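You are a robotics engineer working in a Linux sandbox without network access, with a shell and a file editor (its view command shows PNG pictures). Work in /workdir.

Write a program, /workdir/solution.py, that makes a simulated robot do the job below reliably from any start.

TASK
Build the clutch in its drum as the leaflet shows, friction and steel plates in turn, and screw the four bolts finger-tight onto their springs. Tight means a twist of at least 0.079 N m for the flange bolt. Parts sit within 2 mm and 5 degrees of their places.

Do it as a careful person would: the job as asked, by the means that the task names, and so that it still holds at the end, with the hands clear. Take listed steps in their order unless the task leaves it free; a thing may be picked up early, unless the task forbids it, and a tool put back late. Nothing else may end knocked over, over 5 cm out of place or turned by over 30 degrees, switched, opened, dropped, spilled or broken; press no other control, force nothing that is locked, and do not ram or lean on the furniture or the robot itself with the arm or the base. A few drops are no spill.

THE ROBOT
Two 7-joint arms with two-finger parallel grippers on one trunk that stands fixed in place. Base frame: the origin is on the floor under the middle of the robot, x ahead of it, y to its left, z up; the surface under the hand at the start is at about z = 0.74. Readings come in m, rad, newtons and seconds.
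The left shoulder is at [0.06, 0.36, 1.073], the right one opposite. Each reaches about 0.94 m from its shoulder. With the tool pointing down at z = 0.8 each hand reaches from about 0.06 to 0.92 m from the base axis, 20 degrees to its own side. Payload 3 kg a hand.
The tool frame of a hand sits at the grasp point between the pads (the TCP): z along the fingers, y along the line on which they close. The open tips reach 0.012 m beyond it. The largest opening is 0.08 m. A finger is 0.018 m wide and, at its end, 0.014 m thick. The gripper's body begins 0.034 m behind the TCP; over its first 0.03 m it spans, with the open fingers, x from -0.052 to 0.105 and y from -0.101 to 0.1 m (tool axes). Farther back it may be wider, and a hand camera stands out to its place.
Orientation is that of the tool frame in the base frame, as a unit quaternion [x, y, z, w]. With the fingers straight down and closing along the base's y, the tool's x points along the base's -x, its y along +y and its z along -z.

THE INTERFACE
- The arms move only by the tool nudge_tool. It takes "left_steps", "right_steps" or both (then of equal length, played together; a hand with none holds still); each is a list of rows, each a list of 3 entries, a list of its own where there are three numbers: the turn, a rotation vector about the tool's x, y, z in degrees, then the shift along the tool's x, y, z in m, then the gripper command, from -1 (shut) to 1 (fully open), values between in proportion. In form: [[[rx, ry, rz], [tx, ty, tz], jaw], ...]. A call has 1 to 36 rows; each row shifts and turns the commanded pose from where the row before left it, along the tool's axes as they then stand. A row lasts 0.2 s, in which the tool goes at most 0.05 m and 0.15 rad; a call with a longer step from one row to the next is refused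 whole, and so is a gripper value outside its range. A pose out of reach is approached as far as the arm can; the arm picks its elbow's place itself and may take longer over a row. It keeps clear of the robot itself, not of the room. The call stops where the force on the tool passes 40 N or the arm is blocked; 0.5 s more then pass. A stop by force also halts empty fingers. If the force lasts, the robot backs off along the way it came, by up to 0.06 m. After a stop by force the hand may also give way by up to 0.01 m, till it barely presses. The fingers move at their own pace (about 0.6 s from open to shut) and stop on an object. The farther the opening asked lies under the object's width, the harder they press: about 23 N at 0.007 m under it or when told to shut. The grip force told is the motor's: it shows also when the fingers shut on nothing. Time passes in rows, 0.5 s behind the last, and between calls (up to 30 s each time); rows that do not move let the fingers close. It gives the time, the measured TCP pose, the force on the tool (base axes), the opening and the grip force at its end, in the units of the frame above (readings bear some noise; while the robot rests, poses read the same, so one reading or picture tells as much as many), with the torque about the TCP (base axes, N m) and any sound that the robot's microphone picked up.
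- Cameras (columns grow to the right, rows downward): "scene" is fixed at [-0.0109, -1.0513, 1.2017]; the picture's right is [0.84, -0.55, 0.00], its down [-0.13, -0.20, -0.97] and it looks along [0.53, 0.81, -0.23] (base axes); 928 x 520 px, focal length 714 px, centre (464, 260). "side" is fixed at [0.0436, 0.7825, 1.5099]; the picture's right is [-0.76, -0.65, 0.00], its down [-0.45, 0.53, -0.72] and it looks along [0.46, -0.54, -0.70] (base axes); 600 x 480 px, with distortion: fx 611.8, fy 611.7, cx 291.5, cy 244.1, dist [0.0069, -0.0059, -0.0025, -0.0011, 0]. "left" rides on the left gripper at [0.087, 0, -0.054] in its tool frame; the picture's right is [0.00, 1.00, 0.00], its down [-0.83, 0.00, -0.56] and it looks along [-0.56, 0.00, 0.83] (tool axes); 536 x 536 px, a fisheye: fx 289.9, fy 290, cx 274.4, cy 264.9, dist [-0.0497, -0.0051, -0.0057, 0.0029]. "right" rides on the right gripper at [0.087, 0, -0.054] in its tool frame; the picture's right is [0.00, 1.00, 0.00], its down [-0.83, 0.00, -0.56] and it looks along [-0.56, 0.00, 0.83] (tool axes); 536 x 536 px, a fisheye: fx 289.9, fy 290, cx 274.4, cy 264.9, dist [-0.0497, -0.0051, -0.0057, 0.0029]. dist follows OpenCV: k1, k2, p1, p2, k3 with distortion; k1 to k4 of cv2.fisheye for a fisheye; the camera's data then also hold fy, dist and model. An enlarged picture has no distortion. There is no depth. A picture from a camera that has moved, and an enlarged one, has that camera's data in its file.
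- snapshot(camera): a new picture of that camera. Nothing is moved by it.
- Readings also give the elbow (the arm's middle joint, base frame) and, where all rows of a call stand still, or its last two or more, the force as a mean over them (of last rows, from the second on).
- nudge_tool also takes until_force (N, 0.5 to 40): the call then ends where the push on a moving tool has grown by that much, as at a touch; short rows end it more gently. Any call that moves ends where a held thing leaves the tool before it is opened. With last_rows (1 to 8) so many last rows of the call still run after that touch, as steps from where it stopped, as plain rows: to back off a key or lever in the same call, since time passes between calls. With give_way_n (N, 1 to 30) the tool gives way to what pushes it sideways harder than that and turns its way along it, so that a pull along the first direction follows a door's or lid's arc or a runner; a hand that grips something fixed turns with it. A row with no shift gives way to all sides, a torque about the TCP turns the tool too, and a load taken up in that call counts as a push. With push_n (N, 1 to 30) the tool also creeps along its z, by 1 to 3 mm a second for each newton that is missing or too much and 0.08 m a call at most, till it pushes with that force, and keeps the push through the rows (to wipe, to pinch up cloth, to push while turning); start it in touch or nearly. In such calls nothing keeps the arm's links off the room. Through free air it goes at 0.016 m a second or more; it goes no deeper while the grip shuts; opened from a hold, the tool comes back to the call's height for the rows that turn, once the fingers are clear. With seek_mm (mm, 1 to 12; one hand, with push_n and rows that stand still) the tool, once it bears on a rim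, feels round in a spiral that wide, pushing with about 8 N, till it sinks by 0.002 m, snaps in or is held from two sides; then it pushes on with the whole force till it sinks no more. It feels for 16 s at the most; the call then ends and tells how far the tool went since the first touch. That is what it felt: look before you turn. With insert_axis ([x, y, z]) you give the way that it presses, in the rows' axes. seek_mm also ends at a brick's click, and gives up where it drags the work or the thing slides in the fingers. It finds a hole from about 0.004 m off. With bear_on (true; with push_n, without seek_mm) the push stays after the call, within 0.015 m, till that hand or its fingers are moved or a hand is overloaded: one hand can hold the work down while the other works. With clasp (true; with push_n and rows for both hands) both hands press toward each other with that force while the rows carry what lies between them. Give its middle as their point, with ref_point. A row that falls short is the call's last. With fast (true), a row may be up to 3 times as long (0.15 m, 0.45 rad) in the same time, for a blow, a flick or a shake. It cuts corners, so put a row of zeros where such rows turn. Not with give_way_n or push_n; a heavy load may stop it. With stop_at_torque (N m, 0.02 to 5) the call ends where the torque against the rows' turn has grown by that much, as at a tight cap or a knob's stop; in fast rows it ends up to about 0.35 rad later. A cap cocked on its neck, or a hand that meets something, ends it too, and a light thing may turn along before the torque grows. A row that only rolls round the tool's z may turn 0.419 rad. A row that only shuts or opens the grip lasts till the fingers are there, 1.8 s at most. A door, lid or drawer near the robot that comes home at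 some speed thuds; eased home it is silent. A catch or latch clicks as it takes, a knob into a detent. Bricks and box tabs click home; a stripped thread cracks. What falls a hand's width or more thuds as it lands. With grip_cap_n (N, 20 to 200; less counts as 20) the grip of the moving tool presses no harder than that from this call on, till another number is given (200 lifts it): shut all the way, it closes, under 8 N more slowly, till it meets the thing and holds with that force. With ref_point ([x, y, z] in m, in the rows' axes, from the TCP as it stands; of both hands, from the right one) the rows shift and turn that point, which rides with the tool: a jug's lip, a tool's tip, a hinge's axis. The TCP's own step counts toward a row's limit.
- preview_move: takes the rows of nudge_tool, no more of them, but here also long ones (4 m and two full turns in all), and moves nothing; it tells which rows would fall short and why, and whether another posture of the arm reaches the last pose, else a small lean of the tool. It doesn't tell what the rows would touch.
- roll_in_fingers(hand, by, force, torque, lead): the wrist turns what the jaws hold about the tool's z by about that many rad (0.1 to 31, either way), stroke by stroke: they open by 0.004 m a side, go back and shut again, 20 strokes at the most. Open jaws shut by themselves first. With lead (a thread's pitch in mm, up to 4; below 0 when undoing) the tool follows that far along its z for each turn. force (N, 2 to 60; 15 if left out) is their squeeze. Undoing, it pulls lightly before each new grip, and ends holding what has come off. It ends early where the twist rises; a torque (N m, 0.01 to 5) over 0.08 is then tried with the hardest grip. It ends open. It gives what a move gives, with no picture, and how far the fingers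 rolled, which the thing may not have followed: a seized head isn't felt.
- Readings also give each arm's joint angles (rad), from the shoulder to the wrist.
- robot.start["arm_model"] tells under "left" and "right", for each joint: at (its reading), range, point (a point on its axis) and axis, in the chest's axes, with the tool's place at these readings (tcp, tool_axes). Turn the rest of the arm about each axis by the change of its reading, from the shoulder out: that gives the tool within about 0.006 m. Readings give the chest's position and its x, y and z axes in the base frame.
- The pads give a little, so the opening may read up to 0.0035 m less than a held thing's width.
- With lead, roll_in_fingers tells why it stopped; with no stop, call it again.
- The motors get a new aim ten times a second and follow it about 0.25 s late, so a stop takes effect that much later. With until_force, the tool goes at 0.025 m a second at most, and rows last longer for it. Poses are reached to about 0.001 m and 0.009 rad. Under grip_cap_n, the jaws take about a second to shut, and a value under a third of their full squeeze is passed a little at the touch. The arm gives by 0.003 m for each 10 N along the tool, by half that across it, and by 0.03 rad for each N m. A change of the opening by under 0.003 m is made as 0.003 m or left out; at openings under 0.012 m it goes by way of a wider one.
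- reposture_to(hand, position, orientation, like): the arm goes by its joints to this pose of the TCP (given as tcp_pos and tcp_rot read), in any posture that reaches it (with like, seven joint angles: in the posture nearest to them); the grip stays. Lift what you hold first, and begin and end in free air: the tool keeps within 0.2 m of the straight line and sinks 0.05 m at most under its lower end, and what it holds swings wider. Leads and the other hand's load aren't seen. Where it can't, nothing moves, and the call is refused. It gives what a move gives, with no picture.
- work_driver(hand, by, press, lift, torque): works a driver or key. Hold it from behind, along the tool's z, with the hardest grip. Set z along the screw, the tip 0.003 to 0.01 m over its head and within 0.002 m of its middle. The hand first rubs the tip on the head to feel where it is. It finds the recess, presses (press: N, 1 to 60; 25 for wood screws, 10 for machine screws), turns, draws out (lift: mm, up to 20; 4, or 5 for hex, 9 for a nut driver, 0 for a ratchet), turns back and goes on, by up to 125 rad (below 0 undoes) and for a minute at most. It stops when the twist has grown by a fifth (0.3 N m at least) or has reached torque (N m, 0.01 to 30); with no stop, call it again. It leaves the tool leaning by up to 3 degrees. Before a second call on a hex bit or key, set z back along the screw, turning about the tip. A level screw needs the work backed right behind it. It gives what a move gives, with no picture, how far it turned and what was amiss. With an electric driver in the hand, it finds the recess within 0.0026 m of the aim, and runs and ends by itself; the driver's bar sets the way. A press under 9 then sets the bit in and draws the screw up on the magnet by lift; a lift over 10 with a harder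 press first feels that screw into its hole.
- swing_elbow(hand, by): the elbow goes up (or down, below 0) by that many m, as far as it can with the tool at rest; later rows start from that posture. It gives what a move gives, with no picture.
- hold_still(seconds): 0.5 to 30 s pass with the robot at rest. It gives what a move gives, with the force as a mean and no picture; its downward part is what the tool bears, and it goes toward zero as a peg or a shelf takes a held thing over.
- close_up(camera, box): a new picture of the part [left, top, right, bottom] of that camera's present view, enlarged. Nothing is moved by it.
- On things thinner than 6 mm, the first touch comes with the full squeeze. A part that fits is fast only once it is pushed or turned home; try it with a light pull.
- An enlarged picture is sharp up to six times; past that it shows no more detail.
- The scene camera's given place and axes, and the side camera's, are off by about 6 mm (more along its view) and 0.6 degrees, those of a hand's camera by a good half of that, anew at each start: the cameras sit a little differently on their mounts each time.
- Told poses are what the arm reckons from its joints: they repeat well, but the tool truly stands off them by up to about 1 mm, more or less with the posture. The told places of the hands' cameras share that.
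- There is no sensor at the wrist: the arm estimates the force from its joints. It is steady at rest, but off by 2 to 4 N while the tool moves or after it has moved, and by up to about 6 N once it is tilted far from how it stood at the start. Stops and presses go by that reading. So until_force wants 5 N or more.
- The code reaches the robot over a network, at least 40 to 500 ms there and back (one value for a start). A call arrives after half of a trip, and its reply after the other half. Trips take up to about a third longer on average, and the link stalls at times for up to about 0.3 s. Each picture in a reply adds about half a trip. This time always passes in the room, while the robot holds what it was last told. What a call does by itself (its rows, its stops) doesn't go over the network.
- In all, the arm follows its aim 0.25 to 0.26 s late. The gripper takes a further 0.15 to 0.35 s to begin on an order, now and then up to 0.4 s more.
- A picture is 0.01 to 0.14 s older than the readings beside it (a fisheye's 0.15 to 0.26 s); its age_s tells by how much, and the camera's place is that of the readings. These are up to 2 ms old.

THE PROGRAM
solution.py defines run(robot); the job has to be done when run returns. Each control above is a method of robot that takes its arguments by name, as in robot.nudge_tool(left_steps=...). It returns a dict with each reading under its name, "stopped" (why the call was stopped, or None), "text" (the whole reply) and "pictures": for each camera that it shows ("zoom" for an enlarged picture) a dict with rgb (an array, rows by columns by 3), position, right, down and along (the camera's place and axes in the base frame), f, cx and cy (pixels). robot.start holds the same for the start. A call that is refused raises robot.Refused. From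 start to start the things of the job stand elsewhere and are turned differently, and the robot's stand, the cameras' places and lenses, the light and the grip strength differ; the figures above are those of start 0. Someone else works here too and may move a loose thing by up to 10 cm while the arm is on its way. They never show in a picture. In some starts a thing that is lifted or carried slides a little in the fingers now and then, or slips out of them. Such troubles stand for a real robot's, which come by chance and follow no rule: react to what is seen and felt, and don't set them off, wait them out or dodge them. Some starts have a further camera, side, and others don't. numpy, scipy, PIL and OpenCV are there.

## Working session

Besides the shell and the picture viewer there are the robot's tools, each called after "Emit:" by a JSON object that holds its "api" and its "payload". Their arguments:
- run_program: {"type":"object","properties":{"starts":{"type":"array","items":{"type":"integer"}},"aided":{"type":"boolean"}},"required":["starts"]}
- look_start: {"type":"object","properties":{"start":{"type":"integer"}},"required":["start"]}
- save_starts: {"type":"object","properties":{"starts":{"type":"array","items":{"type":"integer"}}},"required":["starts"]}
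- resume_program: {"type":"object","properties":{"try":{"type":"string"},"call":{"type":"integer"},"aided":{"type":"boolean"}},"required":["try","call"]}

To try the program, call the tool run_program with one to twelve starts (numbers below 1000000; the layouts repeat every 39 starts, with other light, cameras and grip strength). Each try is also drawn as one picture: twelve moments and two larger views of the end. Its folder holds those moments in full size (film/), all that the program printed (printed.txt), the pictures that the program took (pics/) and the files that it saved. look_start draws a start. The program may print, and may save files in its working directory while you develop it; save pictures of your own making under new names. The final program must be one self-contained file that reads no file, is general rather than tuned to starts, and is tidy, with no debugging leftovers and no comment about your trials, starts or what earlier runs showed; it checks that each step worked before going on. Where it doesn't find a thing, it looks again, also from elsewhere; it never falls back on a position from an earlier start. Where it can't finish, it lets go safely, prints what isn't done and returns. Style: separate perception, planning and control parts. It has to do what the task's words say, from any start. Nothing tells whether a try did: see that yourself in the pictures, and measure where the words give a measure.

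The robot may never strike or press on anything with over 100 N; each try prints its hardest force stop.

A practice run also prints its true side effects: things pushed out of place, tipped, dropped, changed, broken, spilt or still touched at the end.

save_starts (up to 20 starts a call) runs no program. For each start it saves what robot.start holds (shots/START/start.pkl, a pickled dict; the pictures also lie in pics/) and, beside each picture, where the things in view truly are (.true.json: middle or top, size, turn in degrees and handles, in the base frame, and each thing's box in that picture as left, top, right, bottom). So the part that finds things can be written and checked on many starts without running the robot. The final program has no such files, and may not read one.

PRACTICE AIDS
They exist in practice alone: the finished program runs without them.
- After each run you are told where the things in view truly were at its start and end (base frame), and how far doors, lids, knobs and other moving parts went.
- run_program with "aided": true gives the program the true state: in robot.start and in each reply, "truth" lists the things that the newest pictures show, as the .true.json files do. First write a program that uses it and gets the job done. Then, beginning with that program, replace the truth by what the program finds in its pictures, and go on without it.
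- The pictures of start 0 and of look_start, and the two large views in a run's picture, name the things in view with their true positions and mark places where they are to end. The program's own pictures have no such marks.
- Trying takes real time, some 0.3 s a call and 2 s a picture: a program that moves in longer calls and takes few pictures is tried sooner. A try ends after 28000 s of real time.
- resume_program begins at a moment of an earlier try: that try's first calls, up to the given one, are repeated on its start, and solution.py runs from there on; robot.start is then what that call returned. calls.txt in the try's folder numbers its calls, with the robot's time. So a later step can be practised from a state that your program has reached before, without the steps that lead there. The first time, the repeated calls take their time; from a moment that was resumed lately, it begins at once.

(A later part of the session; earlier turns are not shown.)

```bash
cd /workdir; wc -l runs/032_start259985/calls.txt; ls runs/032_start259985/pics | wc -l; head -5 runs/032_start259985/calls.txt | cut -c1-300; cat src/g_job.py
```

```text
1191 runs/032_start259985/calls.txt
904
1 2.9 s nudge_tool
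2 5.0 s nudge_tool
3 5.3 s close_up
4 5.7 s close_up
5 7.8 s nudge_tool


class Hands:
    """Both arms, and their ways among the things on the table."""

    def __init__(self, robot, scene):
        self.left, self.right = self.arms = Arm(robot, "left"), Arm(robot, "right")
        self.reaches, self.scene = [arm.reach for arm in self.arms], scene

    def planner(self, arm, but=None):
        return Planner(arm.reach, self.scene.relief(but))

    def travel(self, arm, goal, load=None):
        bulk = carry(load.hold, load.shape.skin[::20]) if load else np.zeros((0, 3))
        arm.move(*self.planner(arm).route(arm.pose, goal, max(arm.opening, arm.gap), bulk), pace=0.7 if load else 1.0)

    def park(self, arm):
        berth = hand_pose((620, 560 * arm.reach.outward, self.scene.level + 310), 0)
        if length(place(berth) - place(arm.pose)) > 20:
            self.travel(arm, berth)

    def make_room_for(self, arm):
        self.park(self.right if arm is self.left else self.left)


# ======================================================================================
# The job: looking about
# ======================================================================================

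class Lookout:
    """Takes the cameras where they see well, and keeps the scene up to date."""

    def __init__(self, hands):
        self.hands, self.scene = hands, hands.scene

    def overhead_view(self, arm, middle, aside):
        """A view straight down on a strip of the table."""
        level, tiles = self.scene.level, []
        eye, patch = np.array([600, middle + aside, level + 390]), grid(1, 1, 1, 0) * (120, 132, 0)
        if arm.table_colour is None:
            arm.move(hand_pose(eye, 0) @ shift(-place(arm.mount)))
            arm.calibrate()
        arm.opening = 80
        for rows, pitch in (((865,), 0), ((635, 405), 24)):
            self.hands.travel(arm, hand_pose(eye, 0, pitch) @ shift(-place(arm.mount)))
            tiles += [arm.look(patch + (x, middle + y, level)) for x in rows for y in (-127, 127)]
        view = overhead(tiles, np.array([290, middle - 255]), np.array([980, middle + 255]), level, 1.7)
        arm.table_colour = view.table_colour = table_colour_in(view)
        return view

    def close_views(self, thing, margin, arm=None, yaw=0.0, pair=False):
        """Views of a thing by that arm, or by the other if it sees far better. Small things get two views."""
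        framed = thing.outline(margin)
        distance = 130 + 1.1 * length(framed - thing.middle, axis=1).max()
        points = carry(thing.pose, thing.shape.skin[::len(thing.shape.skin) // 60])
        relief, asides = self.scene.relief(thing), (-48, 48) if pair or thing.shape.small else (0,)
        options = [(*Planner(one.reach, relief).viewpoints(points, distance, yaw, asides), one)
                   for one in self.hands.arms]
        cost, poses, arm = min(options, key=lambda option: option[0] + 3 * (option[2] is not (arm or self.hands.left)))
        if np.isinf(cost):
            raise Setback(f"no hand can look at the {thing.shape.name}")
        self.hands.make_room_for(arm)
        views = []
        for pose in sorted(poses, key=lambda pose: length(place(pose) - place(arm.pose))):
            self.hands.travel(arm, pose)
            if arm.opening < 80:
                arm.set_opening(80)
            views.append(arm.look(framed))
        return views

    def untwist(self, arm, thing):
        if not arm.untwisted:
            arm.mount = turn(-find_twist(thing, self.close_views(thing, 10, arm, pair=True)) * Z) @ arm.mount
            arm.untwisted = True

    def inspect(self, thing, arm=None, yaw=0.0):
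        """Corrects a loose thing's pose from close views, and tells whether it is there."""
        views = self.close_views(thing, 16, arm, yaw, pair=lean(thing.pose) > 3)
        found = recognise(thing, views, neighbours(self.scene.things(thing), thing.middle))
        if found.support > 0.45:
            thing.pose, thing.support = found.pose, found.support
        return found.support > 0.45

    def look_into_drum(self, part, attempt):
        """The part that is in that place or hangs above it, if there is one. Each attempt looks from another side."""
        views = self.close_views(part, 16, yaw=wrap(70 * attempt, 200), pair=True)
        return find_in_drum(part, views, [self.scene.drum] + self.scene.built)

    def survey(self, attempt):
        """Finds anew what lies on the table, and looks again from elsewhere while something that matters is missing."""
        scene = self.scene
        remembered, scene.loose = scene.loose, []
        for aside in np.roll((0, 90, -90), attempt):
            self.search(aside, remembered)
            if scene.next_shape() not in scene.missing() and (scene.built or not scene.missing()):
                break
        if not scene.drum:
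            raise Setback("the drum is not in view")

    def search(self, aside, remembered):
        """Looks over the whole table once, with the cameras that far aside, and enters what is new."""
        scene, (left, right) = self.scene, self.hands.arms
        views = [self.overhead_view(left, 520, aside), self.overhead_view(right, -220, aside)]
        self.hands.park(right)
        views.append(self.overhead_view(left, 150, aside))
        if not scene.drum:
            drum = find_drum(views, scene.level)
            if not drum or drum.support < 0.45:
                return
            scene.drum, scene.leaflet = drum, find_leaflet(views, drum)
        self.untwist(left, scene.drum)
        round_drum = self.close_views(scene.drum, 10, yaw=aside, pair=True)
        if not scene.built:
            scene.drum = locate(DRUM, [scene.drum.pose], grid(1, 4, 4, 6), 1, round_drum, (5, 5, 5, 0.001, 0.001, 2))
            scene.level = scene.drum.pose[2, 3] - 0.4
        if not scene.boards:
            scene.boards, scene.pegboards = find_boards(views, scene.level)
        self.take_stock(filter(None, (find_again(thing, views + round_drum, scene.things()) for thing in remembered)))
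        self.search_large_parts(views, round_drum, aside)
        plates = [thing for thing in scene.loose if thing.shape in PLATE_PITCH]
        if plates:
            self.search_rails(views, plates)
            self.untwist(right, min(plates, key=lambda thing: length(thing.middle - right.reach.shoulder)))
        self.search_small_parts(views + round_drum)

    def search_large_parts(self, views, round_drum, yaw):
        """Looks for the missing large parts: first for level ones, then from close by for ones that lean."""
        scene = self.scene
        if shapes := scene.lacks(small=False):
            self.take_stock([thing for view in views for thing in find_level_parts(view, shapes, scene.level)])
        if shapes := scene.lacks(small=False):
            spots = [spot for view in views for spot in find_strays(view, scene.level, scene.things())]
            sights = [(self.close_views(Thing(RIM, shift(spot)), 55, yaw=yaw, pair=True), spot) for spot in spots]
            sights.append((round_drum, carry(scene.drum.pose, 80 * Z)))
            self.take_stock([thing for pair, spot in sights for thing in find_leaning_parts(pair, shapes, spot)])

    def search_rails(self, views, plates):
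        """Looks for rails under each plate that is not on known ones."""
        scene, found = self.scene, []
        for plate in plates:
            if all(length(plate.middle - place(rails.pose)) > 60 for rails in scene.rails):
                view = min(views, key=lambda view: abs(view.camera[1, 3] - plate.pose[1, 3]))
                found.append(find_rails([view], place(plate.pose), scene.level, neighbours(plates, plate.middle)))
        scene.rails += [rails for rails in found if rails.support > 0.4]

    def search_small_parts(self, views):
        if shapes := self.scene.lacks(small=True):
            ground, known = self.scene.relief(), self.scene.things()
            self.take_stock([thing for view in views for thing in find_small_parts(view, shapes, ground, known)])

    def take_stock(self, sightings):
        """Enters the best sightings as loose parts, as many as are missing; doubtful ones get a close look first."""
        def crowded(thing, room):
            """Whether another part is that near: a small one as seen from above, or a large one of the same shape."""
            small = thing.shape.small
            return any(length((thing.middle - other.middle) * (1, 1, not small)) < room
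                       for other in self.scene.loose + self.scene.built
                       if other is not thing and (other.shape is thing.shape or small and other.shape.small))

        def is_new(thing):
            return not crowded(thing, 10)

        def doubtful(thing):
            faint = thing.support < (0.62 if thing.shape.small else 0.5)
            return faint or lean(thing.pose) > 10 or crowded(thing, thing.shape.radius + 18)

        for thing in sorted(sightings, key=lambda thing: doubtful(thing) - thing.support):
            if is_new(thing) and thing.shape in self.scene.missing():
                self.scene.loose.append(thing)
                if doubtful(thing) and not (self.inspect(thing) and is_new(thing)):
                    self.scene.loose.remove(thing)


# ======================================================================================
# The job: handling the parts
# ======================================================================================

class Load:
    """A part in a hand: its pose in the tool frame, and where it was taken from."""

    def __init__(self, arm, shape, hold, origin):
        self.arm, self.shape, self.hold, self.origin = arm, shape, hold, origin

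    @property
    def thing(self):
        return Thing(self.shape, self.arm.pose @ self.hold)

    def tool_for(self, pose):
        return pose @ inverse(self.hold)

    def check(self):
        """Corrects the pose in the hand by what the camera sees."""
        view = self.arm.look(self.thing.outline(9))
        held = recognise_held(self.shape, self.hold, view)
        if held.support < 0.4:
            raise Setback(f"the {self.shape.name} is not in the hand as it should be")
        seen = inverse(view.tool) @ held.pose
        self.hold = seen @ turn(-heading(inverse(self.hold) @ seen) * Z) if self.shape.small else seen


class Fitter:
    """Grips parts, carries them, and puts them in."""

    FINGER_TIGHT, THREAD_PITCH, HEAD = 0.079, 1.0, 24.6

    def __init__(self, hands):
        self.hands, self.scene, self.load = hands, hands.scene, None

    def pick(self, arm, move):
        """Grips and lifts a thing, after a last look at it."""
        thing, grasp, tool = move.thing, move.grasp, move.start @ move.grasp.tool
        self.hands.make_room_for(arm)
        arm.opening = self.hands.planner(arm, thing).opening(tool, grasp.width)
        back = shift(25 * way_in(move.start, tool))
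        self.hands.travel(arm, back @ tool)
        offset = find_offset(thing, arm.look(thing.outline(10)), neighbours(self.scene.things(thing), thing.middle))
        if offset is None:
            raise Setback(f"the {thing.shape.name} has moved")
        start, tool = offset @ move.start, offset @ tool
        arm.trim(back @ tool, 0.4)
        arm.feel_to(tool)
        if length(place(arm.pose) - place(tool)) > 2.5:
            raise Setback(f"the fingers met something on their way to the {thing.shape.name}")
        if grasp.press:
            arm.move(raised(arm.pose, -grasp.press), pace=0.02)
        if not arm.holds_something() or grasp.firm and not -3.5 < arm.gap - grasp.width < 2.2:
            raise Setback(f"the fingers did not close on the {thing.shape.name}")
        self.load = Load(arm, thing.shape, gripped(thing.shape, grasp, inverse(arm.pose) @ start), start)
        self.scene.loose.remove(thing)
        arm.move(raised(arm.pose, 30), pace=0.3)

    def set_down(self, goal, firm):
        """Lowers the load till it touches, and lets go of it. A firmly held one is set straight first."""
        load, arm = self.load, self.load.arm
        self.hands.travel(arm, load.tool_for(raised(goal, 25)), load)
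        if firm:
            load.check()
            arm.move(load.tool_for(raised(goal, 10)), pace=0.5)
            arm.trim(load.tool_for(raised(goal, 10)))
        arm.feel_to(load.tool_for(raised(goal, -0.5 if firm else -3)), 6)
        self.scene.loose.append(load.thing)
        self.let_go(arm, self.scene.loose[-1])

    def let_go(self, arm, thing):
        self.load = None
        arm.set_opening(self.hands.planner(arm, thing).opening(raised(arm.pose, 2), arm.gap + 1))
        arm.move(shift(25 * way_in(thing.pose, arm.pose)) @ arm.pose, pace=0.3)

    def insert(self, seat):
        """Lines the load up over its seat and lowers it as far as the fingers can take it."""
        def strain(end):
            return arm.reach.strain(load.tool_for(self.scene.drum.pose @ end))

        load, arm, fitting = self.load, self.load.arm, FITTINGS[self.load.shape]
        for _ in range(4):
            self.hands.travel(arm, load.tool_for(self.scene.drum.pose @ at_height(seat, fitting.hover + 4)), load)
            load.check()
            if np.isinf(strain(seat)):
                seat = min(alike_poses(load.shape, seat, 15), key=strain)
                continue
            clutch = find_clutch(self.scene, arm.look(self.scene.drum.outline()), load.thing)
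            hover = load.tool_for(clutch @ at_height(seat, fitting.hover))
            end = load.tool_for(clutch @ at_height(seat, fitting.release))
            arm.move(hover, pace=0.5)
            arm.trim(hover)
            arm.feel_to(raised(end, 0 if load.shape in PLATE_PITCH else -1))
            if arm.pose[2, 3] > end[2, 3] + fitting.short and load.shape not in PLATE_PITCH:
                arm.seek(3)
            if arm.pose[2, 3] < end[2, 3] + fitting.short:
                if load.shape is STEEL:
                    arm.trim(end)
                return load.thing
            arm.move(at_height(arm.pose, hover[2, 3]), pace=0.3)
        raise Setback(f"the {load.shape.name} does not go into its place")

    def ease_down(self, plate):
        """Strokes a plate that hangs on the hub or the drum down and off its hold."""
        arm, drum = self.hands.left, self.scene.drum.pose
        high = -unit(axis(plate.pose) * (1, 1, 0))
        tool = min((hand_pose(carry(drum, (HUB_TOP + 0.7 + TIP) * Z), bearing(high) + way) for way in (-90, 90)),
                   key=lambda pose: arm.reach.strain(pose) + abs(arm.reach.yaw(pose)) / 120)
        self.hands.make_room_for(arm)
        self.hands.travel(arm, shift(30 * Z - 2 * high) @ tool)
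        arm.set_opening(74)
        for offset in (5 * Z - 2 * high, 2 * high):
            arm.feel_to(shift(offset) @ tool, 6)
        twist = wrap(heading(drum) - heading(plate.pose), plate.shape.period)
        arm.follow([arm.pose @ shift(polar(1.5, 45 * k)) @ turn((3 * np.sin(k / 2) - twist * min(1, k / 8)) * Z)
                    for k in range(25)])
        arm.move(raised(arm.pose, 30), pace=0.3)

    def tighten(self, arm, bolt):
        """Screws a bolt down from straight above, till it has twice withstood well over the twist that is asked."""
        head = carry(bolt.pose, self.HEAD * Z)
        turner = min(self.hands.arms, key=lambda one: length(head - one.reach.shoulder))
        tool = turner.reach.upright(head, turner.reach.yaw(turner.pose))
        miss = inverse(tool) @ arm.pose
        if length(place(miss)) > 1.5 or lean(miss) > 3.5:
            if self.load:
                self.let_go(arm, bolt)
            self.hands.make_room_for(turner)
            turner.opening = 26
            self.hands.travel(turner, raised(tool, 25))
            turner.trim(raised(tool, 25))
            turner.feel_to(tool)
        self.load, withstood = None, 0
        for _ in range(8):
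            turns, twist = turner.screw(1.6 * self.FINGER_TIGHT, self.THREAD_PITCH)
            withstood += twist > 1.25 * self.FINGER_TIGHT
            if withstood == 2:
                break
            head[2] = max(head[2] - turns * self.THREAD_PITCH, self.scene.drum.pose[2, 3] + BOLT_HOME + self.HEAD)
            turner.feel_to(turner.reach.upright(head + 0.8 * Z, turner.reach.yaw(turner.pose)))
        self.let_go(turner, bolt)
        if withstood < 2:
            raise Setback("the bolt did not get tight")

    def free_hands(self):
        """Takes the hands up into free air, and sets down what is still held."""
        if self.load and not self.load.arm.holds_something():
            self.load = None
        load = self.load
        for arm in self.hands.arms:
            if not load or arm is not load.arm:
                arm.set_opening(max(arm.opening, arm.gap + 6 * (arm.opening == 0)))
            if arm.cramped:
                arm.unwind(self.scene.level + 220)
            elif arm.pose[2, 3] < self.scene.level + 130:
                arm.move(raised(arm.pose, 40), pace=0.3)
        if load:
            refuge = self.hands.planner(load.arm).refuge(Thing(load.shape, load.origin), load.hold, self.scene)
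            self.set_down(refuge, firm=False)


# ======================================================================================
# The job as a whole
# ======================================================================================

class Job:
    """Fits one part after the other, and after a setback looks again and goes on from what it finds."""

    PATIENCE = 12

    def __init__(self, robot):
        self.scene = Scene()
        self.hands = Hands(robot, self.scene)
        self.lookout, self.fitter = Lookout(self.hands), Fitter(self.hands)
        self.setbacks, self.tried_grips, self.pending = 0, [], None

    def make(self, move):
        """Carries a move out, planned anew after a close look at its thing; tells whether it ended in the drum."""
        thing, arm = move.thing, getattr(self.hands, move.side)
        if not self.lookout.inspect(thing, arm, arm.reach.yaw(move.start @ move.grasp.tool)):
            raise Setback(f"the {thing.shape.name} is no longer where it was")
        is_due = thing.shape is self.scene.next_shape()
        move = plan_transfer([thing], self.scene, self.hands.reaches, self.tried_grips, to_seat=is_due)
        if not move:
            return False
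        arm = getattr(self.hands, move.side)
        self.tried_grips.append(move.start @ move.grasp.tool)
        self.fitter.pick(arm, move)
        if not move.to_seat:
            self.fitter.set_down(move.goal, move.grasp.firm)
            return False
        self.pending = built_in(thing.shape, inverse(self.scene.drum.pose) @ move.goal, self.scene)
        finish = self.fitter.tighten if thing.shape is BOLT else self.fitter.let_go
        finish(arm, self.fitter.insert(self.pending.seat))
        return True

    def settle(self, tight):
        """Helps the pending part home if it hangs, and enters it as built in once it is seen in its place."""
        part, scene = self.pending, self.scene
        for attempt in range(4):
            found = self.lookout.look_into_drum(part, self.setbacks + attempt)
            if not found:
                return
            if part.shape is BOLT and not tight and found.pose[2, 3] < scene.level + FITTINGS[BOLT].release + 2:
                self.fitter.tighten(self.hands.left, found)
                tight = True
            elif length(found.middle - part.middle) < 2.2 and lean(found.pose) < (6 if part.shape.small else 2):
                scene.built.append(part)
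                scene.loose = [thing for thing in scene.loose if length((thing.middle - part.middle)[:2]) > 10]
                self.pending = None
                return
            elif part.shape in PLATE_PITCH and attempt < 3:
                self.fitter.ease_down(found)
            else:
                scene.loose.append(found)
                return

    def drum_is_free(self, shape):
        """Whether a plate that went missing on its way is seen not to lie on the stack."""
        lost = self.pending and shape in PLATE_PITCH and shape in self.scene.missing()
        return not lost or self.lookout.look_into_drum(self.scene.built[-1], self.setbacks)

    def next_move(self, things):
        """The next move towards fitting one of the things. If there seems to be none, they get a close look first."""
        known = self.scene, self.hands.reaches, self.tried_grips
        move = not self.scene.built and plan_ahead(*known) or plan_next(things, *known)
        if not move:
            for thing in things:
                self.lookout.inspect(thing)
        return move or plan_next(things, *known)

    def fit_part(self, shape):
        """Brings one part of that shape into the clutch."""
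        for _ in range(10):
            things = [thing for thing in self.scene.loose if thing.shape is shape]
            if not things or not self.drum_is_free(shape):
                raise Setback(f"a {shape.name} is nowhere to be seen")
            move = self.next_move(things)
            if not move:
                break
            if self.make(move):
                self.settle(tight=True)
                if self.pending:
                    raise Setback(f"the {shape.name} does not sit in its place")
                return
        raise Setback(f"the {shape.name} cannot be brought to the drum")

    def next_step(self):
        """Gets one more part into the clutch, clearing up after the last setback first."""
        if self.setbacks:
            self.fitter.free_hands()
        if self.pending:
            self.settle(tight=False)
            if not self.pending:
                return
        if self.setbacks or all(thing.shape is not self.scene.next_shape() for thing in self.scene.loose):
            self.lookout.survey(self.setbacks)
        self.fit_part(self.scene.next_shape())

    def work(self):
        """Builds as much of the clutch as it can; gives the parts that are left."""
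        while self.scene.next_shape() and self.setbacks < self.PATIENCE:
            try:
                self.next_step()
                self.setbacks, self.tried_grips = 0, []
            except Setback as setback:
                print(f"Setback: {setback}.")
                self.setbacks += 1
        for step in [self.fitter.free_hands] + [functools.partial(self.hands.park, arm) for arm in self.hands.arms]:
            with contextlib.suppress(Setback):
                step()
        return ORDER[len(self.scene.built):]


def run(robot):
    """Builds the clutch, and tells what is left undone."""
    left_over = Job(robot).work()
    if left_over:
        print("Not fitted: " + ", ".join(shape.name for shape in left_over) + ".")
    else:
        print("The clutch is built and its four bolts are tight.")
```

```bash
cd /workdir; cat src/e_planning.py
```

```text
# ======================================================================================
# Planning: where the parts belong, how they can be gripped, and where the hands can go
# ======================================================================================

# Heights over the drum's foot: where a part is lined up, where it is let go, and how far short of that it may stop.
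Fitting = collections.namedtuple("Fitting", "hover release short")
FITTINGS = {HUB: Fitting(72, 33.1, 2), FRICTION: Fitting(87, 69, 2), STEEL: Fitting(87, 69.5, 2),
            PIN: Fitting(64, 50.6, 3), COVER: Fitting(86, 54.2, 3), SPRING: Fitting(87, 63.8, 6),
            BOLT: Fitting(95, 77.2, 1.5)}
STACK_FOOT, PLATE_PITCH, BOLT_HOME = 37.3, {FRICTION: 2.9, STEEL: 1.7}, 71.3

Grasp = collections.namedtuple("Grasp", "cost tool width firm press", defaults=(True, 0))
Transfer = collections.namedtuple("Transfer", "cost side thing grasp start goal to_seat", defaults=6 * [None])


def built_in(shape, seat, scene):
    """The next part of that shape as it sits in the end, once it has been let go over that seat."""
    height = BOLT_HOME if shape is BOLT else FITTINGS[shape].release
    if shape in PLATE_PITCH:
        height = STACK_FOOT + sum(PLATE_PITCH.get(thing.shape, 0) for thing in scene.built)
    return Thing(shape, scene.drum.pose @ at_height(seat, height), seat=at_height(seat, height))


def seats(shape, built):
    """Where the fingers may put the next part of that shape, in the drum's frame. Bolts go in crosswise."""
    if shape not in (SPRING, BOLT):
        return [shift(FITTINGS[shape].release * Z)]
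    taken = [place(thing.seat) * (1, 1, 0) for thing in built if thing.shape is shape]
    free = [post for post in POSTS if all(length(post - other) > 5 for other in taken)]
    if shape is BOLT and len(taken) == 1:
        free = [-taken[0]]
    return [shift(post + FITTINGS[shape].release * Z) for post in free]


def pinch(lowest, pitch, aside=0.0, reach=0.0, roll=0.0):
    """A tool pose in a part's frame: the pads come down to `lowest`, and their middle is `aside` off the grip line."""
    middle = lowest + 8 * np.cos(np.radians(pitch)) + 9 * abs(np.sin(np.radians(pitch)))
    return shift((aside, reach, middle)) @ DOWN @ turn((roll, pitch, 0)) @ shift((8 - TIP) * Z)


def stem_grasps(width, foot, top, needed, depths):
    """Grips on a round or six-sided stretch of a small part, of which the pads should cover the needed length."""
    heights, found = span(foot, top, 0.25), []
    for lowest, pitch, aside in itertools.product(depths, spread(90, 5), spread(8, 2)):
        tool = pinch(lowest, pitch, aside)
        x, _, z = carry(inverse(tool), heights[:, None] * Z).T
        covered = np.clip(np.min([9 - abs(x), TIP - z, z + 5], axis=0) / 3, 0, 1).mean() * (top - foot) / needed
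        if covered > 0.45:
            cost = abs(pitch) / 12 + abs(aside) / 5 + abs(lowest - depths[0]) / 4 + 8 * max(0, 1 - covered)
            found.append(Grasp(cost, tool, width))
    return found


def flange_grasps(width, height):
    """Grips on the edge of a small part's flange."""
    flange = shift(height * Z) @ DOWN
    return [Grasp(10 - depth / 2 + abs(aside) / 4, flange @ turn(pitch * Y) @ shift((aside, 0, depth - TIP)), width)
            for pitch in spread(150, 10) for depth in (4, 5.5, 7) for aside in spread(5, 2.5)]


def ring_grasps(width, radius):
    """Grips across a plate's ring at a tab or tooth. The last resort presses the tips on the table beside it."""
    found = []
    for lowest, cost in ((-2.5, 0), (-1, 3), (0.6, 12)):
        for roll, pitch in itertools.product((0, -6, 6), spread(30, 10)) if lowest < -2 else [(0, 0)]:
            found += [Grasp(cost + abs(roll) / 2 + abs(pitch) / 3, tool, width, press=2 * (lowest > 0))
                      for tool in spun(pinch(lowest, pitch, 0, radius, roll), 360, 180)]
    return found


@functools.cache
def grasps(shape):
    """The ways to grip a shape, the surest first. Each holds for every turn in which the shape looks alike."""
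    if shape in PLATE_PITCH:
        found = ring_grasps(17.5, 52.5) if shape is FRICTION else ring_grasps(13.2, 47.4)
    elif shape is HUB:
        found = [Grasp(abs(pitch) / 6, turn(45 * Z) @ pinch(29.8, pitch), 64.4) for pitch in spread(21, 7)]
    elif shape is COVER:
        found = [Grasp(abs(pitch) / 10, pinch(14.8, pitch), 22.9) for pitch in spread(42, 7)]
    elif shape is PIN:
        found = stem_grasps(7.9, 9.1, 24, 8, (13, 10, 17)) + flange_grasps(18, 8)
    elif shape is BOLT:
        found = stem_grasps(12, 19.85, 27.85, 5.5, (20.5, 22.5)) + flange_grasps(19, 19)
    else:
        found = stem_grasps(16.4, 0, 26, 9, (15, 19, 11, 7, 3))
    return sorted(found, key=lambda grasp: grasp.cost)


def grabs(thing, relief):
    """Rough grips on a small thing that lies awkwardly. It may turn as the fingers close."""
    skin, found = carry(thing.pose, thing.shape.skin[::7]), []
    drawn_back = HAND_SKIN + grid(9, 9, 0, 0)[:, None] - (TIP + 7) * Z
    for yaw, pitch, roll in itertools.product(range(0, 360, 10), spread(45, 15), spread(30, 5)):
        frame = hand_pose(skin.mean(0), yaw, pitch) @ turn(roll * X)
        if relief.depth(carry(frame, drawn_back), 0).min() > 0:
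            continue
        (x, y, z), on_thing = carry(inverse(frame), skin).T, inverse(thing.pose) @ frame
        for aside, depth in itertools.product(spread(9, 3), range(-7, 6, 2)):
            between = (abs(x - aside) < 9) & (z < depth)
            if between.any() and (depth > 0 or depth - z[between].min() > 6.5):
                low, high = y[between].min(), y[between].max()
                cost = 16 + abs(roll) / 8 + abs(pitch) / 15 + abs(aside) / 2 - depth + (high - low) / 4
                found.append(Grasp(cost, on_thing @ shift((aside, (low + high) / 2, depth - TIP)), high - low, False))
    return sorted(found, key=lambda grasp: grasp.cost)


def gripped(shape, grasp, hold):
    """A part's pose in the tool frame once the fingers have centred it, and squared a small one to their pads."""
    if shape.small and abs(hold[1, 2]) < 0.6:
        hold = swing(axis(hold), axis(hold) * (1, 0, 1)) @ hold
    return shift(-carry(hold, place(grasp.tool))[1] * Y) @ hold


def alike_poses(shape, pose, step):
    """All poses in which the shape offers the same hold to the fingers."""
    if shape.small and lean(pose) > 10:
        pose = pose @ turn(bearing(pose[2, :2]) * Z)
    ends = [pose]
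    if shape in (SPRING, FRICTION, STEEL):
        ends = [end for end in (pose, pose @ shift(shape.height * Z) @ DOWN) if lean(end) < 125]
    return [way for end in ends for way in spun(end, 360, step if shape.small else shape.period)]


def way_in(part, tool):
    """The direction in which the open fingers can leave a part, or come to it."""
    way = Z + 0.5 * axis(part)
    return unit(way - tool[:3, 1] * (way @ tool[:3, 1]))


def free_spots(relief, radius):
    """A few open places on the table that both hands reach."""
    spots = grid(20, 100, 180, 0) + (480, 0, relief.level + 1)
    discs = [tube_skin(0, 0, 0, radius + more, 0, 0, 8) for more in (15, 40, 70, 110)]
    room = sum(relief.depth(spots[:, None] + points) < 0 for points in discs)
    merit, found = np.where(room > 0, room - length(spots[:, :2] - (480, 0), axis=1) / 300, 0), []
    while merit.max() > 0 and len(found) < 3:
        found.append(spots[merit.argmax()] - Z)
        merit[length(spots - found[-1], axis=1) < 70] = 0
    return found


def rests(thing, scene, relief, attitude):
    """Poses in which a thing can be set down in that attitude, to be gripped anew. Plates go on empty rails."""
    shape = thing.shape
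    if shape in PLATE_PITCH:
        empty = [rails.pose for rails in scene.rails if relief.depth(carry(rails.pose, shape.skin[::5]), 2) < 2]
        return [end for pose in sorted(empty, key=lambda pose: length(place(pose)[:2] * (1, 2)))[:1]
                if length(place(pose) - thing.middle) > 10 for end in alike_poses(shape, pose, 0)]
    corners = carry(attitude, shape.hull)
    attitude = shift(-np.r_[corners[:, :2].mean(0), corners[:, 2].min()]) @ attitude
    return [way @ attitude for spot in free_spots(relief, shape.radius) for way in spun(shift(spot), 360, 30)]


def hand_pose(point, yaw, pitch=0.0):
    return shift(point) @ turn(yaw * Z) @ DOWN @ turn(pitch * Y)


class Reach:
    """What one arm can reach, and its straight ways between poses."""

    UPPER_ARM, FOREARM, STRETCH, WRIST_BACK, WRIST_ASIDE, ROLL = 326.6, 392.8, 719.4, 206.8, 88.0, 160.0
    BALL = unit(box_skin((-1, -1, -1), (1, 1, 1), 0.4))

    def __init__(self, start, side):
        self.shoulder = 1000 * np.add(start["chest position"], start["arm_model"][side]["point"][0])
        self.side, self.outward = side, 1 if side == "left" else -1

    def middle_yaw(self, point):
        """The yaw of the hand at which the last joint stands in the middle of its range."""
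        return bearing(point - self.shoulder) - 45 * self.outward

    def yaw(self, tool):
        middle = self.middle_yaw(place(tool))
        return middle + wrap(heading(tool @ DOWN) - middle)

    def wrist(self, tool):
        """The point where forearm and wrist meet, and the way to it from the tool's axis."""
        centre = place(tool) - self.WRIST_BACK * axis(tool)
        inward = unit(np.cross(axis(tool), np.cross(self.shoulder - centre, axis(tool))))
        return centre + self.WRIST_ASIDE * inward, inward

    def skin(self, tool, opening):
        """Points on the fingers, the hand and the wrist."""
        joint, inward = self.wrist(tool)
        across = 75 * np.cross(inward, axis(tool))
        return np.vstack([carry(tool, finger_skin(round(opening))), carry(tool, HAND_SKIN),
                          joint + 70 * self.BALL, joint + across + 50 * self.BALL, joint - across + 50 * self.BALL])

    def bend(self, tool):
        """By how much the hand is bent in from the forearm when the elbow is up. Below 0 the wrist may flip over."""
        to_tool = place(tool) - self.shoulder
        outward = unit(to_tool * (1, 1, 0))
        tilt = np.arctan2((axis(tool) * outward).sum(-1), -tool[..., 2, 2])
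        ahead = (to_tool * outward).sum(-1) - self.WRIST_BACK * np.sin(tilt) - self.WRIST_ASIDE * np.cos(tilt)
        above = to_tool[..., 2] - self.WRIST_BACK * tool[..., 2, 2] - self.WRIST_ASIDE * np.sin(tilt)
        away = np.hypot(ahead, above)
        cosine = (self.FOREARM ** 2 + away ** 2 - self.UPPER_ARM ** 2) / (2 * self.FOREARM * away)
        return 77.9 + np.degrees(np.arctan2(above, ahead) - np.arccos(np.clip(cosine, -1, 1)) - tilt)

    def strain(self, tool):
        """Near 0 where the arm is at ease, more towards its limits, and infinite beyond them."""
        tilt, spare = lean(tool @ DOWN), self.STRETCH - length(self.wrist(tool)[0] - self.shoulder, axis=-1)
        roll, bend = abs(self.yaw(tool) - self.middle_yaw(place(tool))) + tilt / 3, self.bend(tool)
        near_limits = 25 / np.maximum(3, spare) + np.maximum(0, roll - 120) / 30 + np.maximum(0, 15 - bend) / 6
        beyond_limits = (spare < 3) | (roll > self.ROLL) | (tilt > 64) | (bend < 0)
        return np.where(beyond_limits, np.inf, near_limits + (tilt / 40) ** 2)

    def upright(self, point, yaw):
        """The hand with the middle of its pads at the point, leaning no more than it must to reach there."""
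        outward = unit((point - self.shoulder) * (1, 1, 0))
        poses = [shift(point) @ turn(tilt * np.cross(outward, Z)) @ hand_pose((TIP - 4) * Z, yaw) for tilt in range(12)]
        within_reach = (pose for pose in poses if length(self.wrist(pose)[0] - self.shoulder) < self.STRETCH - 6)
        return next(within_reach, poses[-1])

    def glide(self, start, goal, pace=1.0):
        """Poses for the rows of a straight move that starts and ends softly."""
        ends = [np.r_[place(tool), rotation_of(swing(-Z, axis(tool))), self.yaw(tool)] for tool in (start, goal)]
        change = ends[1] - ends[0]
        count = int(max(length(change[:3]) / 30, (length(change[3:6]) + abs(change[6])) / 5.2) / pace) + 1
        shares = (1 - np.cos(np.pi * np.arange(1, count + 1) / count)) / 2
        return [shift(at[:3]) @ turn(at[3:6]) @ turn(at[6] * Z) @ DOWN for at in ends[0] + shares[:, None] * change]


class Planner:
    """Chooses poses and ways for one arm among the things on the table."""

    CROWDING = {8: 0, 5: 0.3, 3: 1, 2: 2, 1: 4, 0: 8, -1: np.inf}

    def __init__(self, reach, relief, tried=()):
        self.reach, self.relief, self.tried = reach, relief, tried

    def crowding(self, tool, opening):
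        """0 with room all round the hand, more the tighter it gets, and infinite if it hits something."""
        if self.relief.depth(carry(tool, finger_skin(round(opening))), 0) > 0:
            return np.inf
        return self.CROWDING[self.relief.clearance(self.reach.skin(tool, opening))]

    def opening(self, tool, width):
        """How far to open the fingers round something of that width."""
        openings = [width + more for more in (14, 10, 7, 5)]
        return min(openings, key=lambda opening: self.crowding(tool, opening) - opening / 10)

    def awkwardness(self, thing, tools, firm):
        """What speaks against gripping a thing in these poses, apart from the room round it."""
        slope, steepest = abs(tools[:, 2, 1]), 0.36 if firm and thing.shape.small else 1
        cost = self.reach.strain(tools) + abs(self.reach.yaw(tools)) / 300
        cost += np.where(slope > steepest, np.inf, 6 * slope)
        if thing.shape is BOLT:
            cost += abs(wrap(bearing(tools[:, :3, 1] @ thing.pose[:3, :3]), 60)) / 12
        for other in self.tried:
            apart = tools - other
            cost += 4 * (length(place(apart), axis=1) < 6) * (length(apart[:, :3, :3], axis=(1, 2)) < 0.5)
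        return cost

    def roomiest(self, parts, grasp, costs, limit):
        """Among the poses of a part, the one whose cost and crowding are least, if that is under the limit."""
        best = np.inf, None
        for index in np.argsort(costs):
            if costs[index] >= limit:
                break
            part, crowding = parts[index], 0
            for way in (0, 8, 16, 25) if lean(part) > 5 else (0,):
                if costs[index] + crowding < limit:
                    tool = shift(way * way_in(part, part @ grasp.tool)) @ part @ grasp.tool
                    crowding = max(crowding, self.crowding(tool, grasp.width + 5))
            if costs[index] + crowding < limit:
                limit = costs[index] + crowding
                best = limit, part
        return best

    def transfer(self, thing, options, starts, ends, detours, best):
        """The best way to take a thing to one of the ends in one grip, if that beats the best so far."""
        for grasp in options:
            cost = grasp.cost + 2 * (self.reach.side == "right")
            if cost + 1 >= best.cost or len(ends) == 0:
                break
            picks = self.awkwardness(thing, starts @ grasp.tool, grasp.firm)
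            puts = detours + self.reach.strain(ends @ grasp.tool) + abs(self.reach.yaw(ends @ grasp.tool)) / 120
            pick, start = self.roomiest(starts, grasp, cost + picks + puts.min(), best.cost)
            if start is not None:
                total, goal = self.roomiest(ends, grasp, pick - puts.min() + puts, best.cost)
                if goal is not None:
                    best = Transfer(total, self.reach.side, thing, grasp, start, goal)
        return best

    def refuge(self, thing, hold, scene):
        """Where to put a held thing that cannot go on: a plate goes back, anything else into the open."""
        def cost(end):
            tool = end @ inverse(hold)
            return self.reach.strain(tool) + self.crowding(raised(tool, 5), 40)

        ends = [] if thing.shape in PLATE_PITCH else rests(thing, scene, self.relief, thing.pose)
        return min(ends, key=cost, default=thing.pose)

    def viewpoints(self, points, distance, yaw, asides):
        """The cost of looking at the points, and the hand poses side by side that show them best."""
        def cost(tool):
            sight = unit(place(tool @ CAMERA_MOUNT) - points)
            hidden = self.relief.depth(points[:, None] + sight[:, None] * np.arange(12, 110, 2)[:, None], 1) > 0
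            poor_sight = 12 * hidden.mean() + 15 * max(0, sight[:, 2].mean() - 0.92)
            effort = 2 * self.reach.strain(tool) + abs(self.reach.yaw(tool) - yaw) / 150
            return self.crowding(raised(tool, -15), 80) + effort + poor_sight

        back = shift(-place(CAMERA_MOUNT) - distance * axis(turn(-17 * Y)))
        rows = [[hand_pose(points.mean(0), yaw + more, pitch) @ back @ shift(aside * Y) for aside in asides]
                for more in range(-180, 180, 30) for pitch in (0, 15, -15, -30)]
        return min(((np.mean([cost(tool) for tool in row]), row) for row in rows), key=lambda option: option[0])

    def route(self, start, goal, opening, load):
        """Corners of a way up, over and down to the goal that keeps the hand and its load above everything."""
        def at(tool, height):
            return raised(tool, max(0, height - tool[2, 3]))

        def clear_height(tool):
            return tool[2, 3] + self.relief.depth(np.vstack([self.reach.skin(tool, opening), carry(tool, load)]))

        options = []
        for inward in (0, 90, 180):
            corners = [start] + [shift(-inward * X) @ end for end in (start, goal) if inward] + [goal]
            tools = [start] + [tool for a, b in zip(corners, corners[1:]) for tool in self.reach.glide(a, b, 0.4)]
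            height = 18 + max(map(clear_height, tools))
            overreach = sum(np.isinf(self.reach.strain(at(tool, height))) for tool in tools)
            options.append((height + inward / 2 + 50 * overreach, [at(corner, height) for corner in corners] + [goal]))
        return min(options, key=lambda option: option[0])[1]


def destinations(thing, scene, relief, to_seat):
    """The poses that a thing may be taken to, and how much work each leaves to be done."""
    shape, aims = thing.shape, []
    for seat in seats(shape, scene.built) if to_seat else ():
        aims += [(end, 0) for end in alike_poses(shape, scene.drum.pose @ seat, 15)]
    aims += [(end, 7) for end in rests(thing, scene, relief, np.eye(4))]
    aims += [(end, slant / 3 - 2 * end[0, 2]) for slant in shape.resting_leans if slant < lean(thing.pose) + 30
             for attitude in spun(turn(slant * Y), 360, 180) for end in rests(thing, scene, relief, attitude)]
    return np.array([end for end, _ in aims]), np.array([detour for _, detour in aims])


def plan_transfer(things, scene, reaches, tried, to_seat=True):
    """The best next move of any of the things: into its seat, or else to a place where it can be gripped better."""
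    best = Transfer(np.inf)
    for thing in things:
        shape, relief = thing.shape, scene.relief(thing)
        starts = np.array(alike_poses(shape, thing.pose, 10))
        ends, detours = destinations(thing, scene, relief, to_seat)
        planners = [Planner(reach, relief, tried) for reach in reaches]
        for planner in planners:
            best = planner.transfer(thing, grasps(shape), starts, ends, detours, best)
        in_the_open = relief.depth(grid(5, 40, 40, 0) + (*thing.middle[:2], relief.level + 1)) < 0
        if shape.small and best.cost > (60 if in_the_open else 30):
            options, ends = grabs(thing, relief), np.reshape(rests(thing, scene, relief, thing.pose), (-1, 4, 4))
            for planner in planners:
                best = planner.transfer(thing, options, thing.pose[None], ends, 12 - 2 * ends[:, 0, 2], best)
    return best._replace(to_seat=scene.on_drum(place(best.goal))) if best.thing else None


def plan_next(things, scene, reaches, tried):
    """The next move towards fitting one of the things. If none can be gripped, a neighbour is to be moved away."""
    def urgency(thing):
        """First what lies on the drum; then stray plates, and lying springs, which need the room between the posts."""
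        on_rails = any(length(thing.middle - place(rails.pose)) <= 15 for rails in scene.rails)
        awkward = not on_rails if thing.shape in PLATE_PITCH else thing.shape is SPRING and lean(thing.pose) > 45
        return 2 * scene.on_drum(thing.middle, thing.shape.radius) + awkward

    def rank(thing):
        return -urgency(thing), lean(thing.pose) > 10, length(thing.middle - reaches[0].shoulder)

    def distance(other):
        return min(length(other.middle - thing.middle) - thing.shape.radius for thing in things) - other.shape.radius

    groups = itertools.groupby(sorted(things, key=rank), urgency)
    plans = (plan_transfer(list(group), scene, reaches, tried) for _, group in groups)
    clearings = (plan_transfer([other], scene, reaches, tried, to_seat=False)
                 for other in sorted(scene.loose, key=distance) if other not in things and distance(other) < 60)
    return next(filter(None, itertools.chain(plans, clearings)), None)


def plan_ahead(scene, reaches, tried):
    """A move that takes a small part away from the drum before the growing clutch shuts it in."""
    later = copy.copy(scene)
    later.built = list(scene.built)
    for index, shape in list(enumerate(ORDER))[len(scene.built):]:
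        for thing in scene.loose if shape.small and shape not in ORDER[index + 1:] else ():
            if thing.shape is shape and scene.on_drum(thing.middle, 100):
                later.loose = [thing]
                cost = (plan_transfer([thing], later, reaches, tried) or Transfer(np.inf)).cost
                move = cost > 16 and plan_transfer([thing], scene, reaches, tried, to_seat=False)
                if move and move.cost < cost - 3:
                    return move
        later.built.append(built_in(shape, seats(shape, later.built)[0], later))
    return None
```

```bash
cd /workdir; ls runs/032_start259985/pics | head -20; ls runs/032_start259985/pics | sed -n 100,110p; cat runs/032_start259985/pics/$(ls runs/032_start259985/pics | grep json | sed -n 30p); ls runs | grep -E "start(11|50)$"; cat dev/brief.sh dev/lg.sh; cat dev/debug.py
```

```text
000_left.json
000_left.png
000_right.json
000_right.png
000_scene.json
000_scene.png
000_side.json
000_side.png
004_zoom.json
004_zoom.png
005_zoom.json
005_zoom.png
007_zoom.json
007_zoom.png
008_zoom.json
008_zoom.png
011_zoom.json
011_zoom.png
012_zoom.json
012_zoom.png
1016_zoom.png
1018_zoom.json
1018_zoom.png
1024_zoom.json
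1024_zoom.png
1025_zoom.json
1025_zoom.png
1035_zoom.json
1035_zoom.png
1037_zoom.json
1037_zoom.png
{"position": [0.5966, 0.1494, 1.1288], "right": [0.0056, 1.0, -0.0017], "down": [0.9827, -0.0051, 0.1851], "along": [0.1851, -0.0027, -0.9827], "f": 405.8, "cx": 45.8, "cy": 668.1, "age_s": 0.235}013_start11
018_start11
021_start11
022_start50
#!/bin/bash
for r in "$@"; do echo "== $r"; grep -E "PART|seek from|SETBACK|EASE|pick |CRASH|DONE|SURVEY|REFUSED" /workdir/runs/$r/log.txt | awk '
$2=="PART"{printf "| %s#%s ",substr($4,1,3),$3; next}
$2=="pick"{ if($6>9 || $4=="right" && $3!="pre") printf "%s:%s:c%.0f%s%s ",$3,substr($4,1,1),$6,($0~/firm/?"":"GRAB"),($0~/seat/?"":">rest"); next}
$2=="seek"{printf "seek "; next}
$2=="EASE"{printf "EASE@%s ",$1; next}
$2=="SURVEY"{printf "survey(%d) ",NF-6; next}
$2=="SETBACK"{ if($0~/left the tool|slipped out/) printf "DROP@%s ",$1; else {c=$1; $1="";$2=""; printf "[%s%s] ",c,substr($0,2,70)}; next}
{printf "%s ",$0}'; echo; done
#!/bin/bash
# usage: lg.sh run from_regex [to_regex]
awk -v a="$2" -v b="${3:-ZZZZ}" '$0~a{p=1} p&&$0~b{exit} p' /workdir/runs/$1/log.txt | sed -E "s/ j \(.*//; s/ +/ /g; s/\{'stopped': .stopped in row//; s/; the commanded.*//" | cut -c1-${W:-150} | awk '{k=$1 $2 $4 $5; if($2=="fit" && k==pk){prev=$0} else {if(NR>1)print prev; prev=$0}; pk=k} END{print prev}'


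import pickle, time as _time, traceback
np.set_printoptions(precision=1, suppress=True, linewidth=200)
_LOG = open('log.txt', 'w'); _N = [0, 0]; _TR = [None]
def _f(x): return f'{x:.2f}' if isinstance(x, (float, np.floating)) else '(' + ' '.join(f'{v:.1f}' for v in x.ravel()) + ')' if isinstance(x, np.ndarray) else x
def log(*a): print(f'c{_N[1]}', *map(_f, a), file=_LOG, flush=True)
def six(T): return np.r_[place(T), rotation_of(T)]
def pos(T): return np.r_[place(T), heading(T), lean(T)]
def _save(v, pic, mount, side):
    v.n = _N[0]; _N[0] += 1
    pickle.dump(dict(pic=pic, png=cv2.imencode('.png', np.uint8(np.clip(v.rgb, 0, 255))[..., ::-1])[1], tool=v.tool, mount=mount, gap=v.gap, side=side, tc=v.table_colour, truth=_TR[0]), open(f'v{v.n:03d}.pkl', 'wb'))
def _wrap(cls, name, after=None, before=None):
    old = getattr(cls, name) if cls else globals()[name]
    def new(*a, **k):
        if before: before(*a, **k)
        r = old(*a, **k)
        if after: after(r, *a, **k)
        return r
    setattr(cls, name, new) if cls else globals().__setitem__(name, new)
_pic = lambda v: dict(f=v.focal, cx=v.centre[0] + .5, cy=v.centre[1] + .5)
_wrap(Arm, 'look', lambda v, s, *a: _save(v, _pic(v), s.mount, s.side))
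_wrap(Lookout, 'overhead_view', lambda v, s, arm, *a: _save(v, _pic(v), inverse(v.tool) @ v.camera, arm.side))
_FITS = []; _Q = [0]
def _true(th):
    c = [t for t in (_TR[0] or []) if isinstance(t, dict) and th.shape.name in t.get('name', '') and 'centre' in t]
    if not c: return ''
    t = min(c, key=lambda t: length(np.array(t['centre']) * 1000 - th.middle)); d = th.middle - np.array(t['centre']) * 1000
    return f"err{_f(d)} T{t.get('tilt')}" if length(d) < 30 else ''
def _fit(r, shape, guesses, offsets, step, views, *a, **k):
    if not _Q[0]: log('    fit', len(_FITS), shape.name[:6], [v.n for v in views], pos(r.pose), 's', r.support, _true(r))
    _FITS.append((shape.name, r.pose, [v.n for v in views], r.support, guesses[len(guesses) // 2])); pickle.dump(_FITS, open('fits.pkl', 'wb'))
_wrap(None, 'locate', _fit)
for _n in ('find_small_parts', 'find_large_parts', 'find_rails', 'find_boards', 'find_again'): _wrap(None, _n, lambda *a, **k: _Q.__setitem__(0, 0), lambda *a, **k: _Q.__setitem__(0, 1))
_wrap(Arm, 'calibrate', lambda r, s: log('cal', s.side, r, six(s.mount @ inverse(CAMERA_MOUNT))))
_wrap(Arm, 'feel_to', lambda r, s, g, *a: log('    feel', s.side[0], 'miss', place(s.pose) - place(g), 'F', s.read('wrist_force'), 'j', s.read('joint angles')))
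_wrap(Arm, 'seek', lambda r, s, *a: log('    seek', place(s.pose), s.read('wrist_force')), lambda s, *a: log('    seek from', place(s.pose)))
_wrap(Lookout, 'survey', lambda r, s, *a: log('SURVEY level', s.scene.level, 'rails', len(s.scene.rails), *[f'{t.shape.name[:3]}({t.middle[0]:.0f},{t.middle[1]:.0f},L{lean(t.pose):.0f},{t.support:.2f})' for t in s.scene.loose]))
_wrap(Fitter, 'pick', lambda r, s, arm, t: log('    held gap', arm.gap), lambda s, arm, t: log('  pick', t.thing.shape.name[:3], arm.side, 'cost', t.cost, 'grasp', t.grasp.cost, 'w', t.grasp.width, 'firm' * t.grasp.firm, 'seat' * int(t.to_seat), pos(t.start @ t.grasp.tool @ DOWN), '->', pos(t.goal @ t.grasp.tool @ DOWN)))
_H = [None]
_wrap(Load, 'check', lambda r, s: log('    slid', np.r_[place(s.hold) - place(_H[0]), rotation_of(s.hold @ inverse(_H[0]))]), lambda s: _H.__setitem__(0, s.hold))
_wrap(None, 'find_clutch', lambda r, sc, *a: sc.built and log('    play', ' '.join(f'{x:.2f}' for x in pos(sc.built[0].seat)[[0, 1, 3]])))
_wrap(Fitter, 'ease_down', None, lambda s, t: log('  EASE', pos(t.pose), 'high', bearing(-axis(t.pose))))
_wrap(Fitter, 'let_go', None, lambda s, arm, t: log('    let go', pos(t.pose), 'tool', pos(arm.pose @ DOWN)[3:]))
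def _state(s):
    sc = s.scene; T = lambda t: t and (t.shape.name, t.pose, t.support, t.seat)
    d = {k: [T(t) for t in v] if k != 'boards' and isinstance(v, list) else T(v) if isinstance(v, Thing) else v for k, v in vars(sc).items()}
    pickle.dump((d, [(a.mount, a.table_colour, a.opening, a.untwisted) for a in s.hands.arms]), open(f'state{_N[1]}.pkl', 'wb'))
def _restore(s, blob):
    d, arms = pickle.loads(blob); S = {x.name: x for x in globals().values() if isinstance(x, Shape)}; T = lambda t: Thing(S[t[0]], *t[1:])
    for k, v in d.items(): setattr(s.scene, k, [T(t) for t in v] if k != 'boards' and isinstance(v, list) else T(v) if isinstance(v, tuple) else v)
    for a, x in zip(s.hands.arms, arms): a.mount, a.table_colour, a.opening, a.untwisted = (x + (False,))[:4]
_wrap(Job, 'fit_part', None, lambda s, shape: (_state(s), log('PART', len(s.scene.built), shape.name, 't', s.hands.left.robot.last['time'], 'cpu', _time.process_time())))
_wrap(None, 'find_twist', lambda r, *a: log('twist', r))
_wrap(Job, 'settle', lambda r, s, **k: log('  seated', not s.pending))
_wrap(Job, 'work', lambda r, s: log('DONE left', len(r), 't', s.hands.left.robot.last['time']))
_STATE = None
_init = Job.__init__
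def _init2(s, robot):
    if _STATE: _N[1] = _STATE[0]
    _init(s, Spy(robot))
    if _STATE: _restore(s, _STATE[1])
Job.__init__ = _init2
_wrap(Setback, '__init__', lambda r, s, *a: log('SETBACK', *a))
class Spy:
    def __init__(s, robot):
        s.robot = robot; s.start = s.last = dict(robot.start); s.Refused = robot.Refused
        if 'left' not in s.start['pictures'] or 'left_tcp_pos' not in s.start:
            r = {h: s.snapshot(camera=h) for h in ('left', 'right')}
            s.start = {**s.start, **s.hold_still(seconds=0.5), 'pictures': {h: r[h]['pictures'][h] for h in r}}
    def __getattr__(s, name):
        def call(**k):
            _N[1] += 1
            try: r = getattr(s.robot, name)(**k)
            except s.Refused as e: log('REFUSED', name, e); raise
            if 'time' in r: s.last = r
            if r.get('truth'): _TR[0] = r['truth']
            extra = {a: b for a, b in r.items() if b is not None and a not in ('pictures', 'text', 'truth', 'time') and not any(w in a for w in ('tcp_', 'joint', 'elbow', 'chest', '_torque', 'wrist', 'finger_gap', 'grasp_force'))}
            if r.get('stopped') or name == 'roll_in_fingers' or 'seek_mm' in k or any('sound' in x or 'heard' in x for x in r): log('    !', name, extra)
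            return r
        return call
_run = run
def run(robot):
    try: _run(robot)
    except Exception: log('CRASH', traceback.format_exc()[-900:]); print('CRASH')
_wrap(None, 'find_strays', lambda r, v, *a: r and log('  strays', v.n, *r))
_wrap(None, 'find_leaning_parts', lambda r, vs, sh, spot: log('  leaning', [v.n for v in vs], spot, *[f'{t.shape.name[:3]}{_f(pos(t.pose))}{t.support:.2f}' for t in r]))
```

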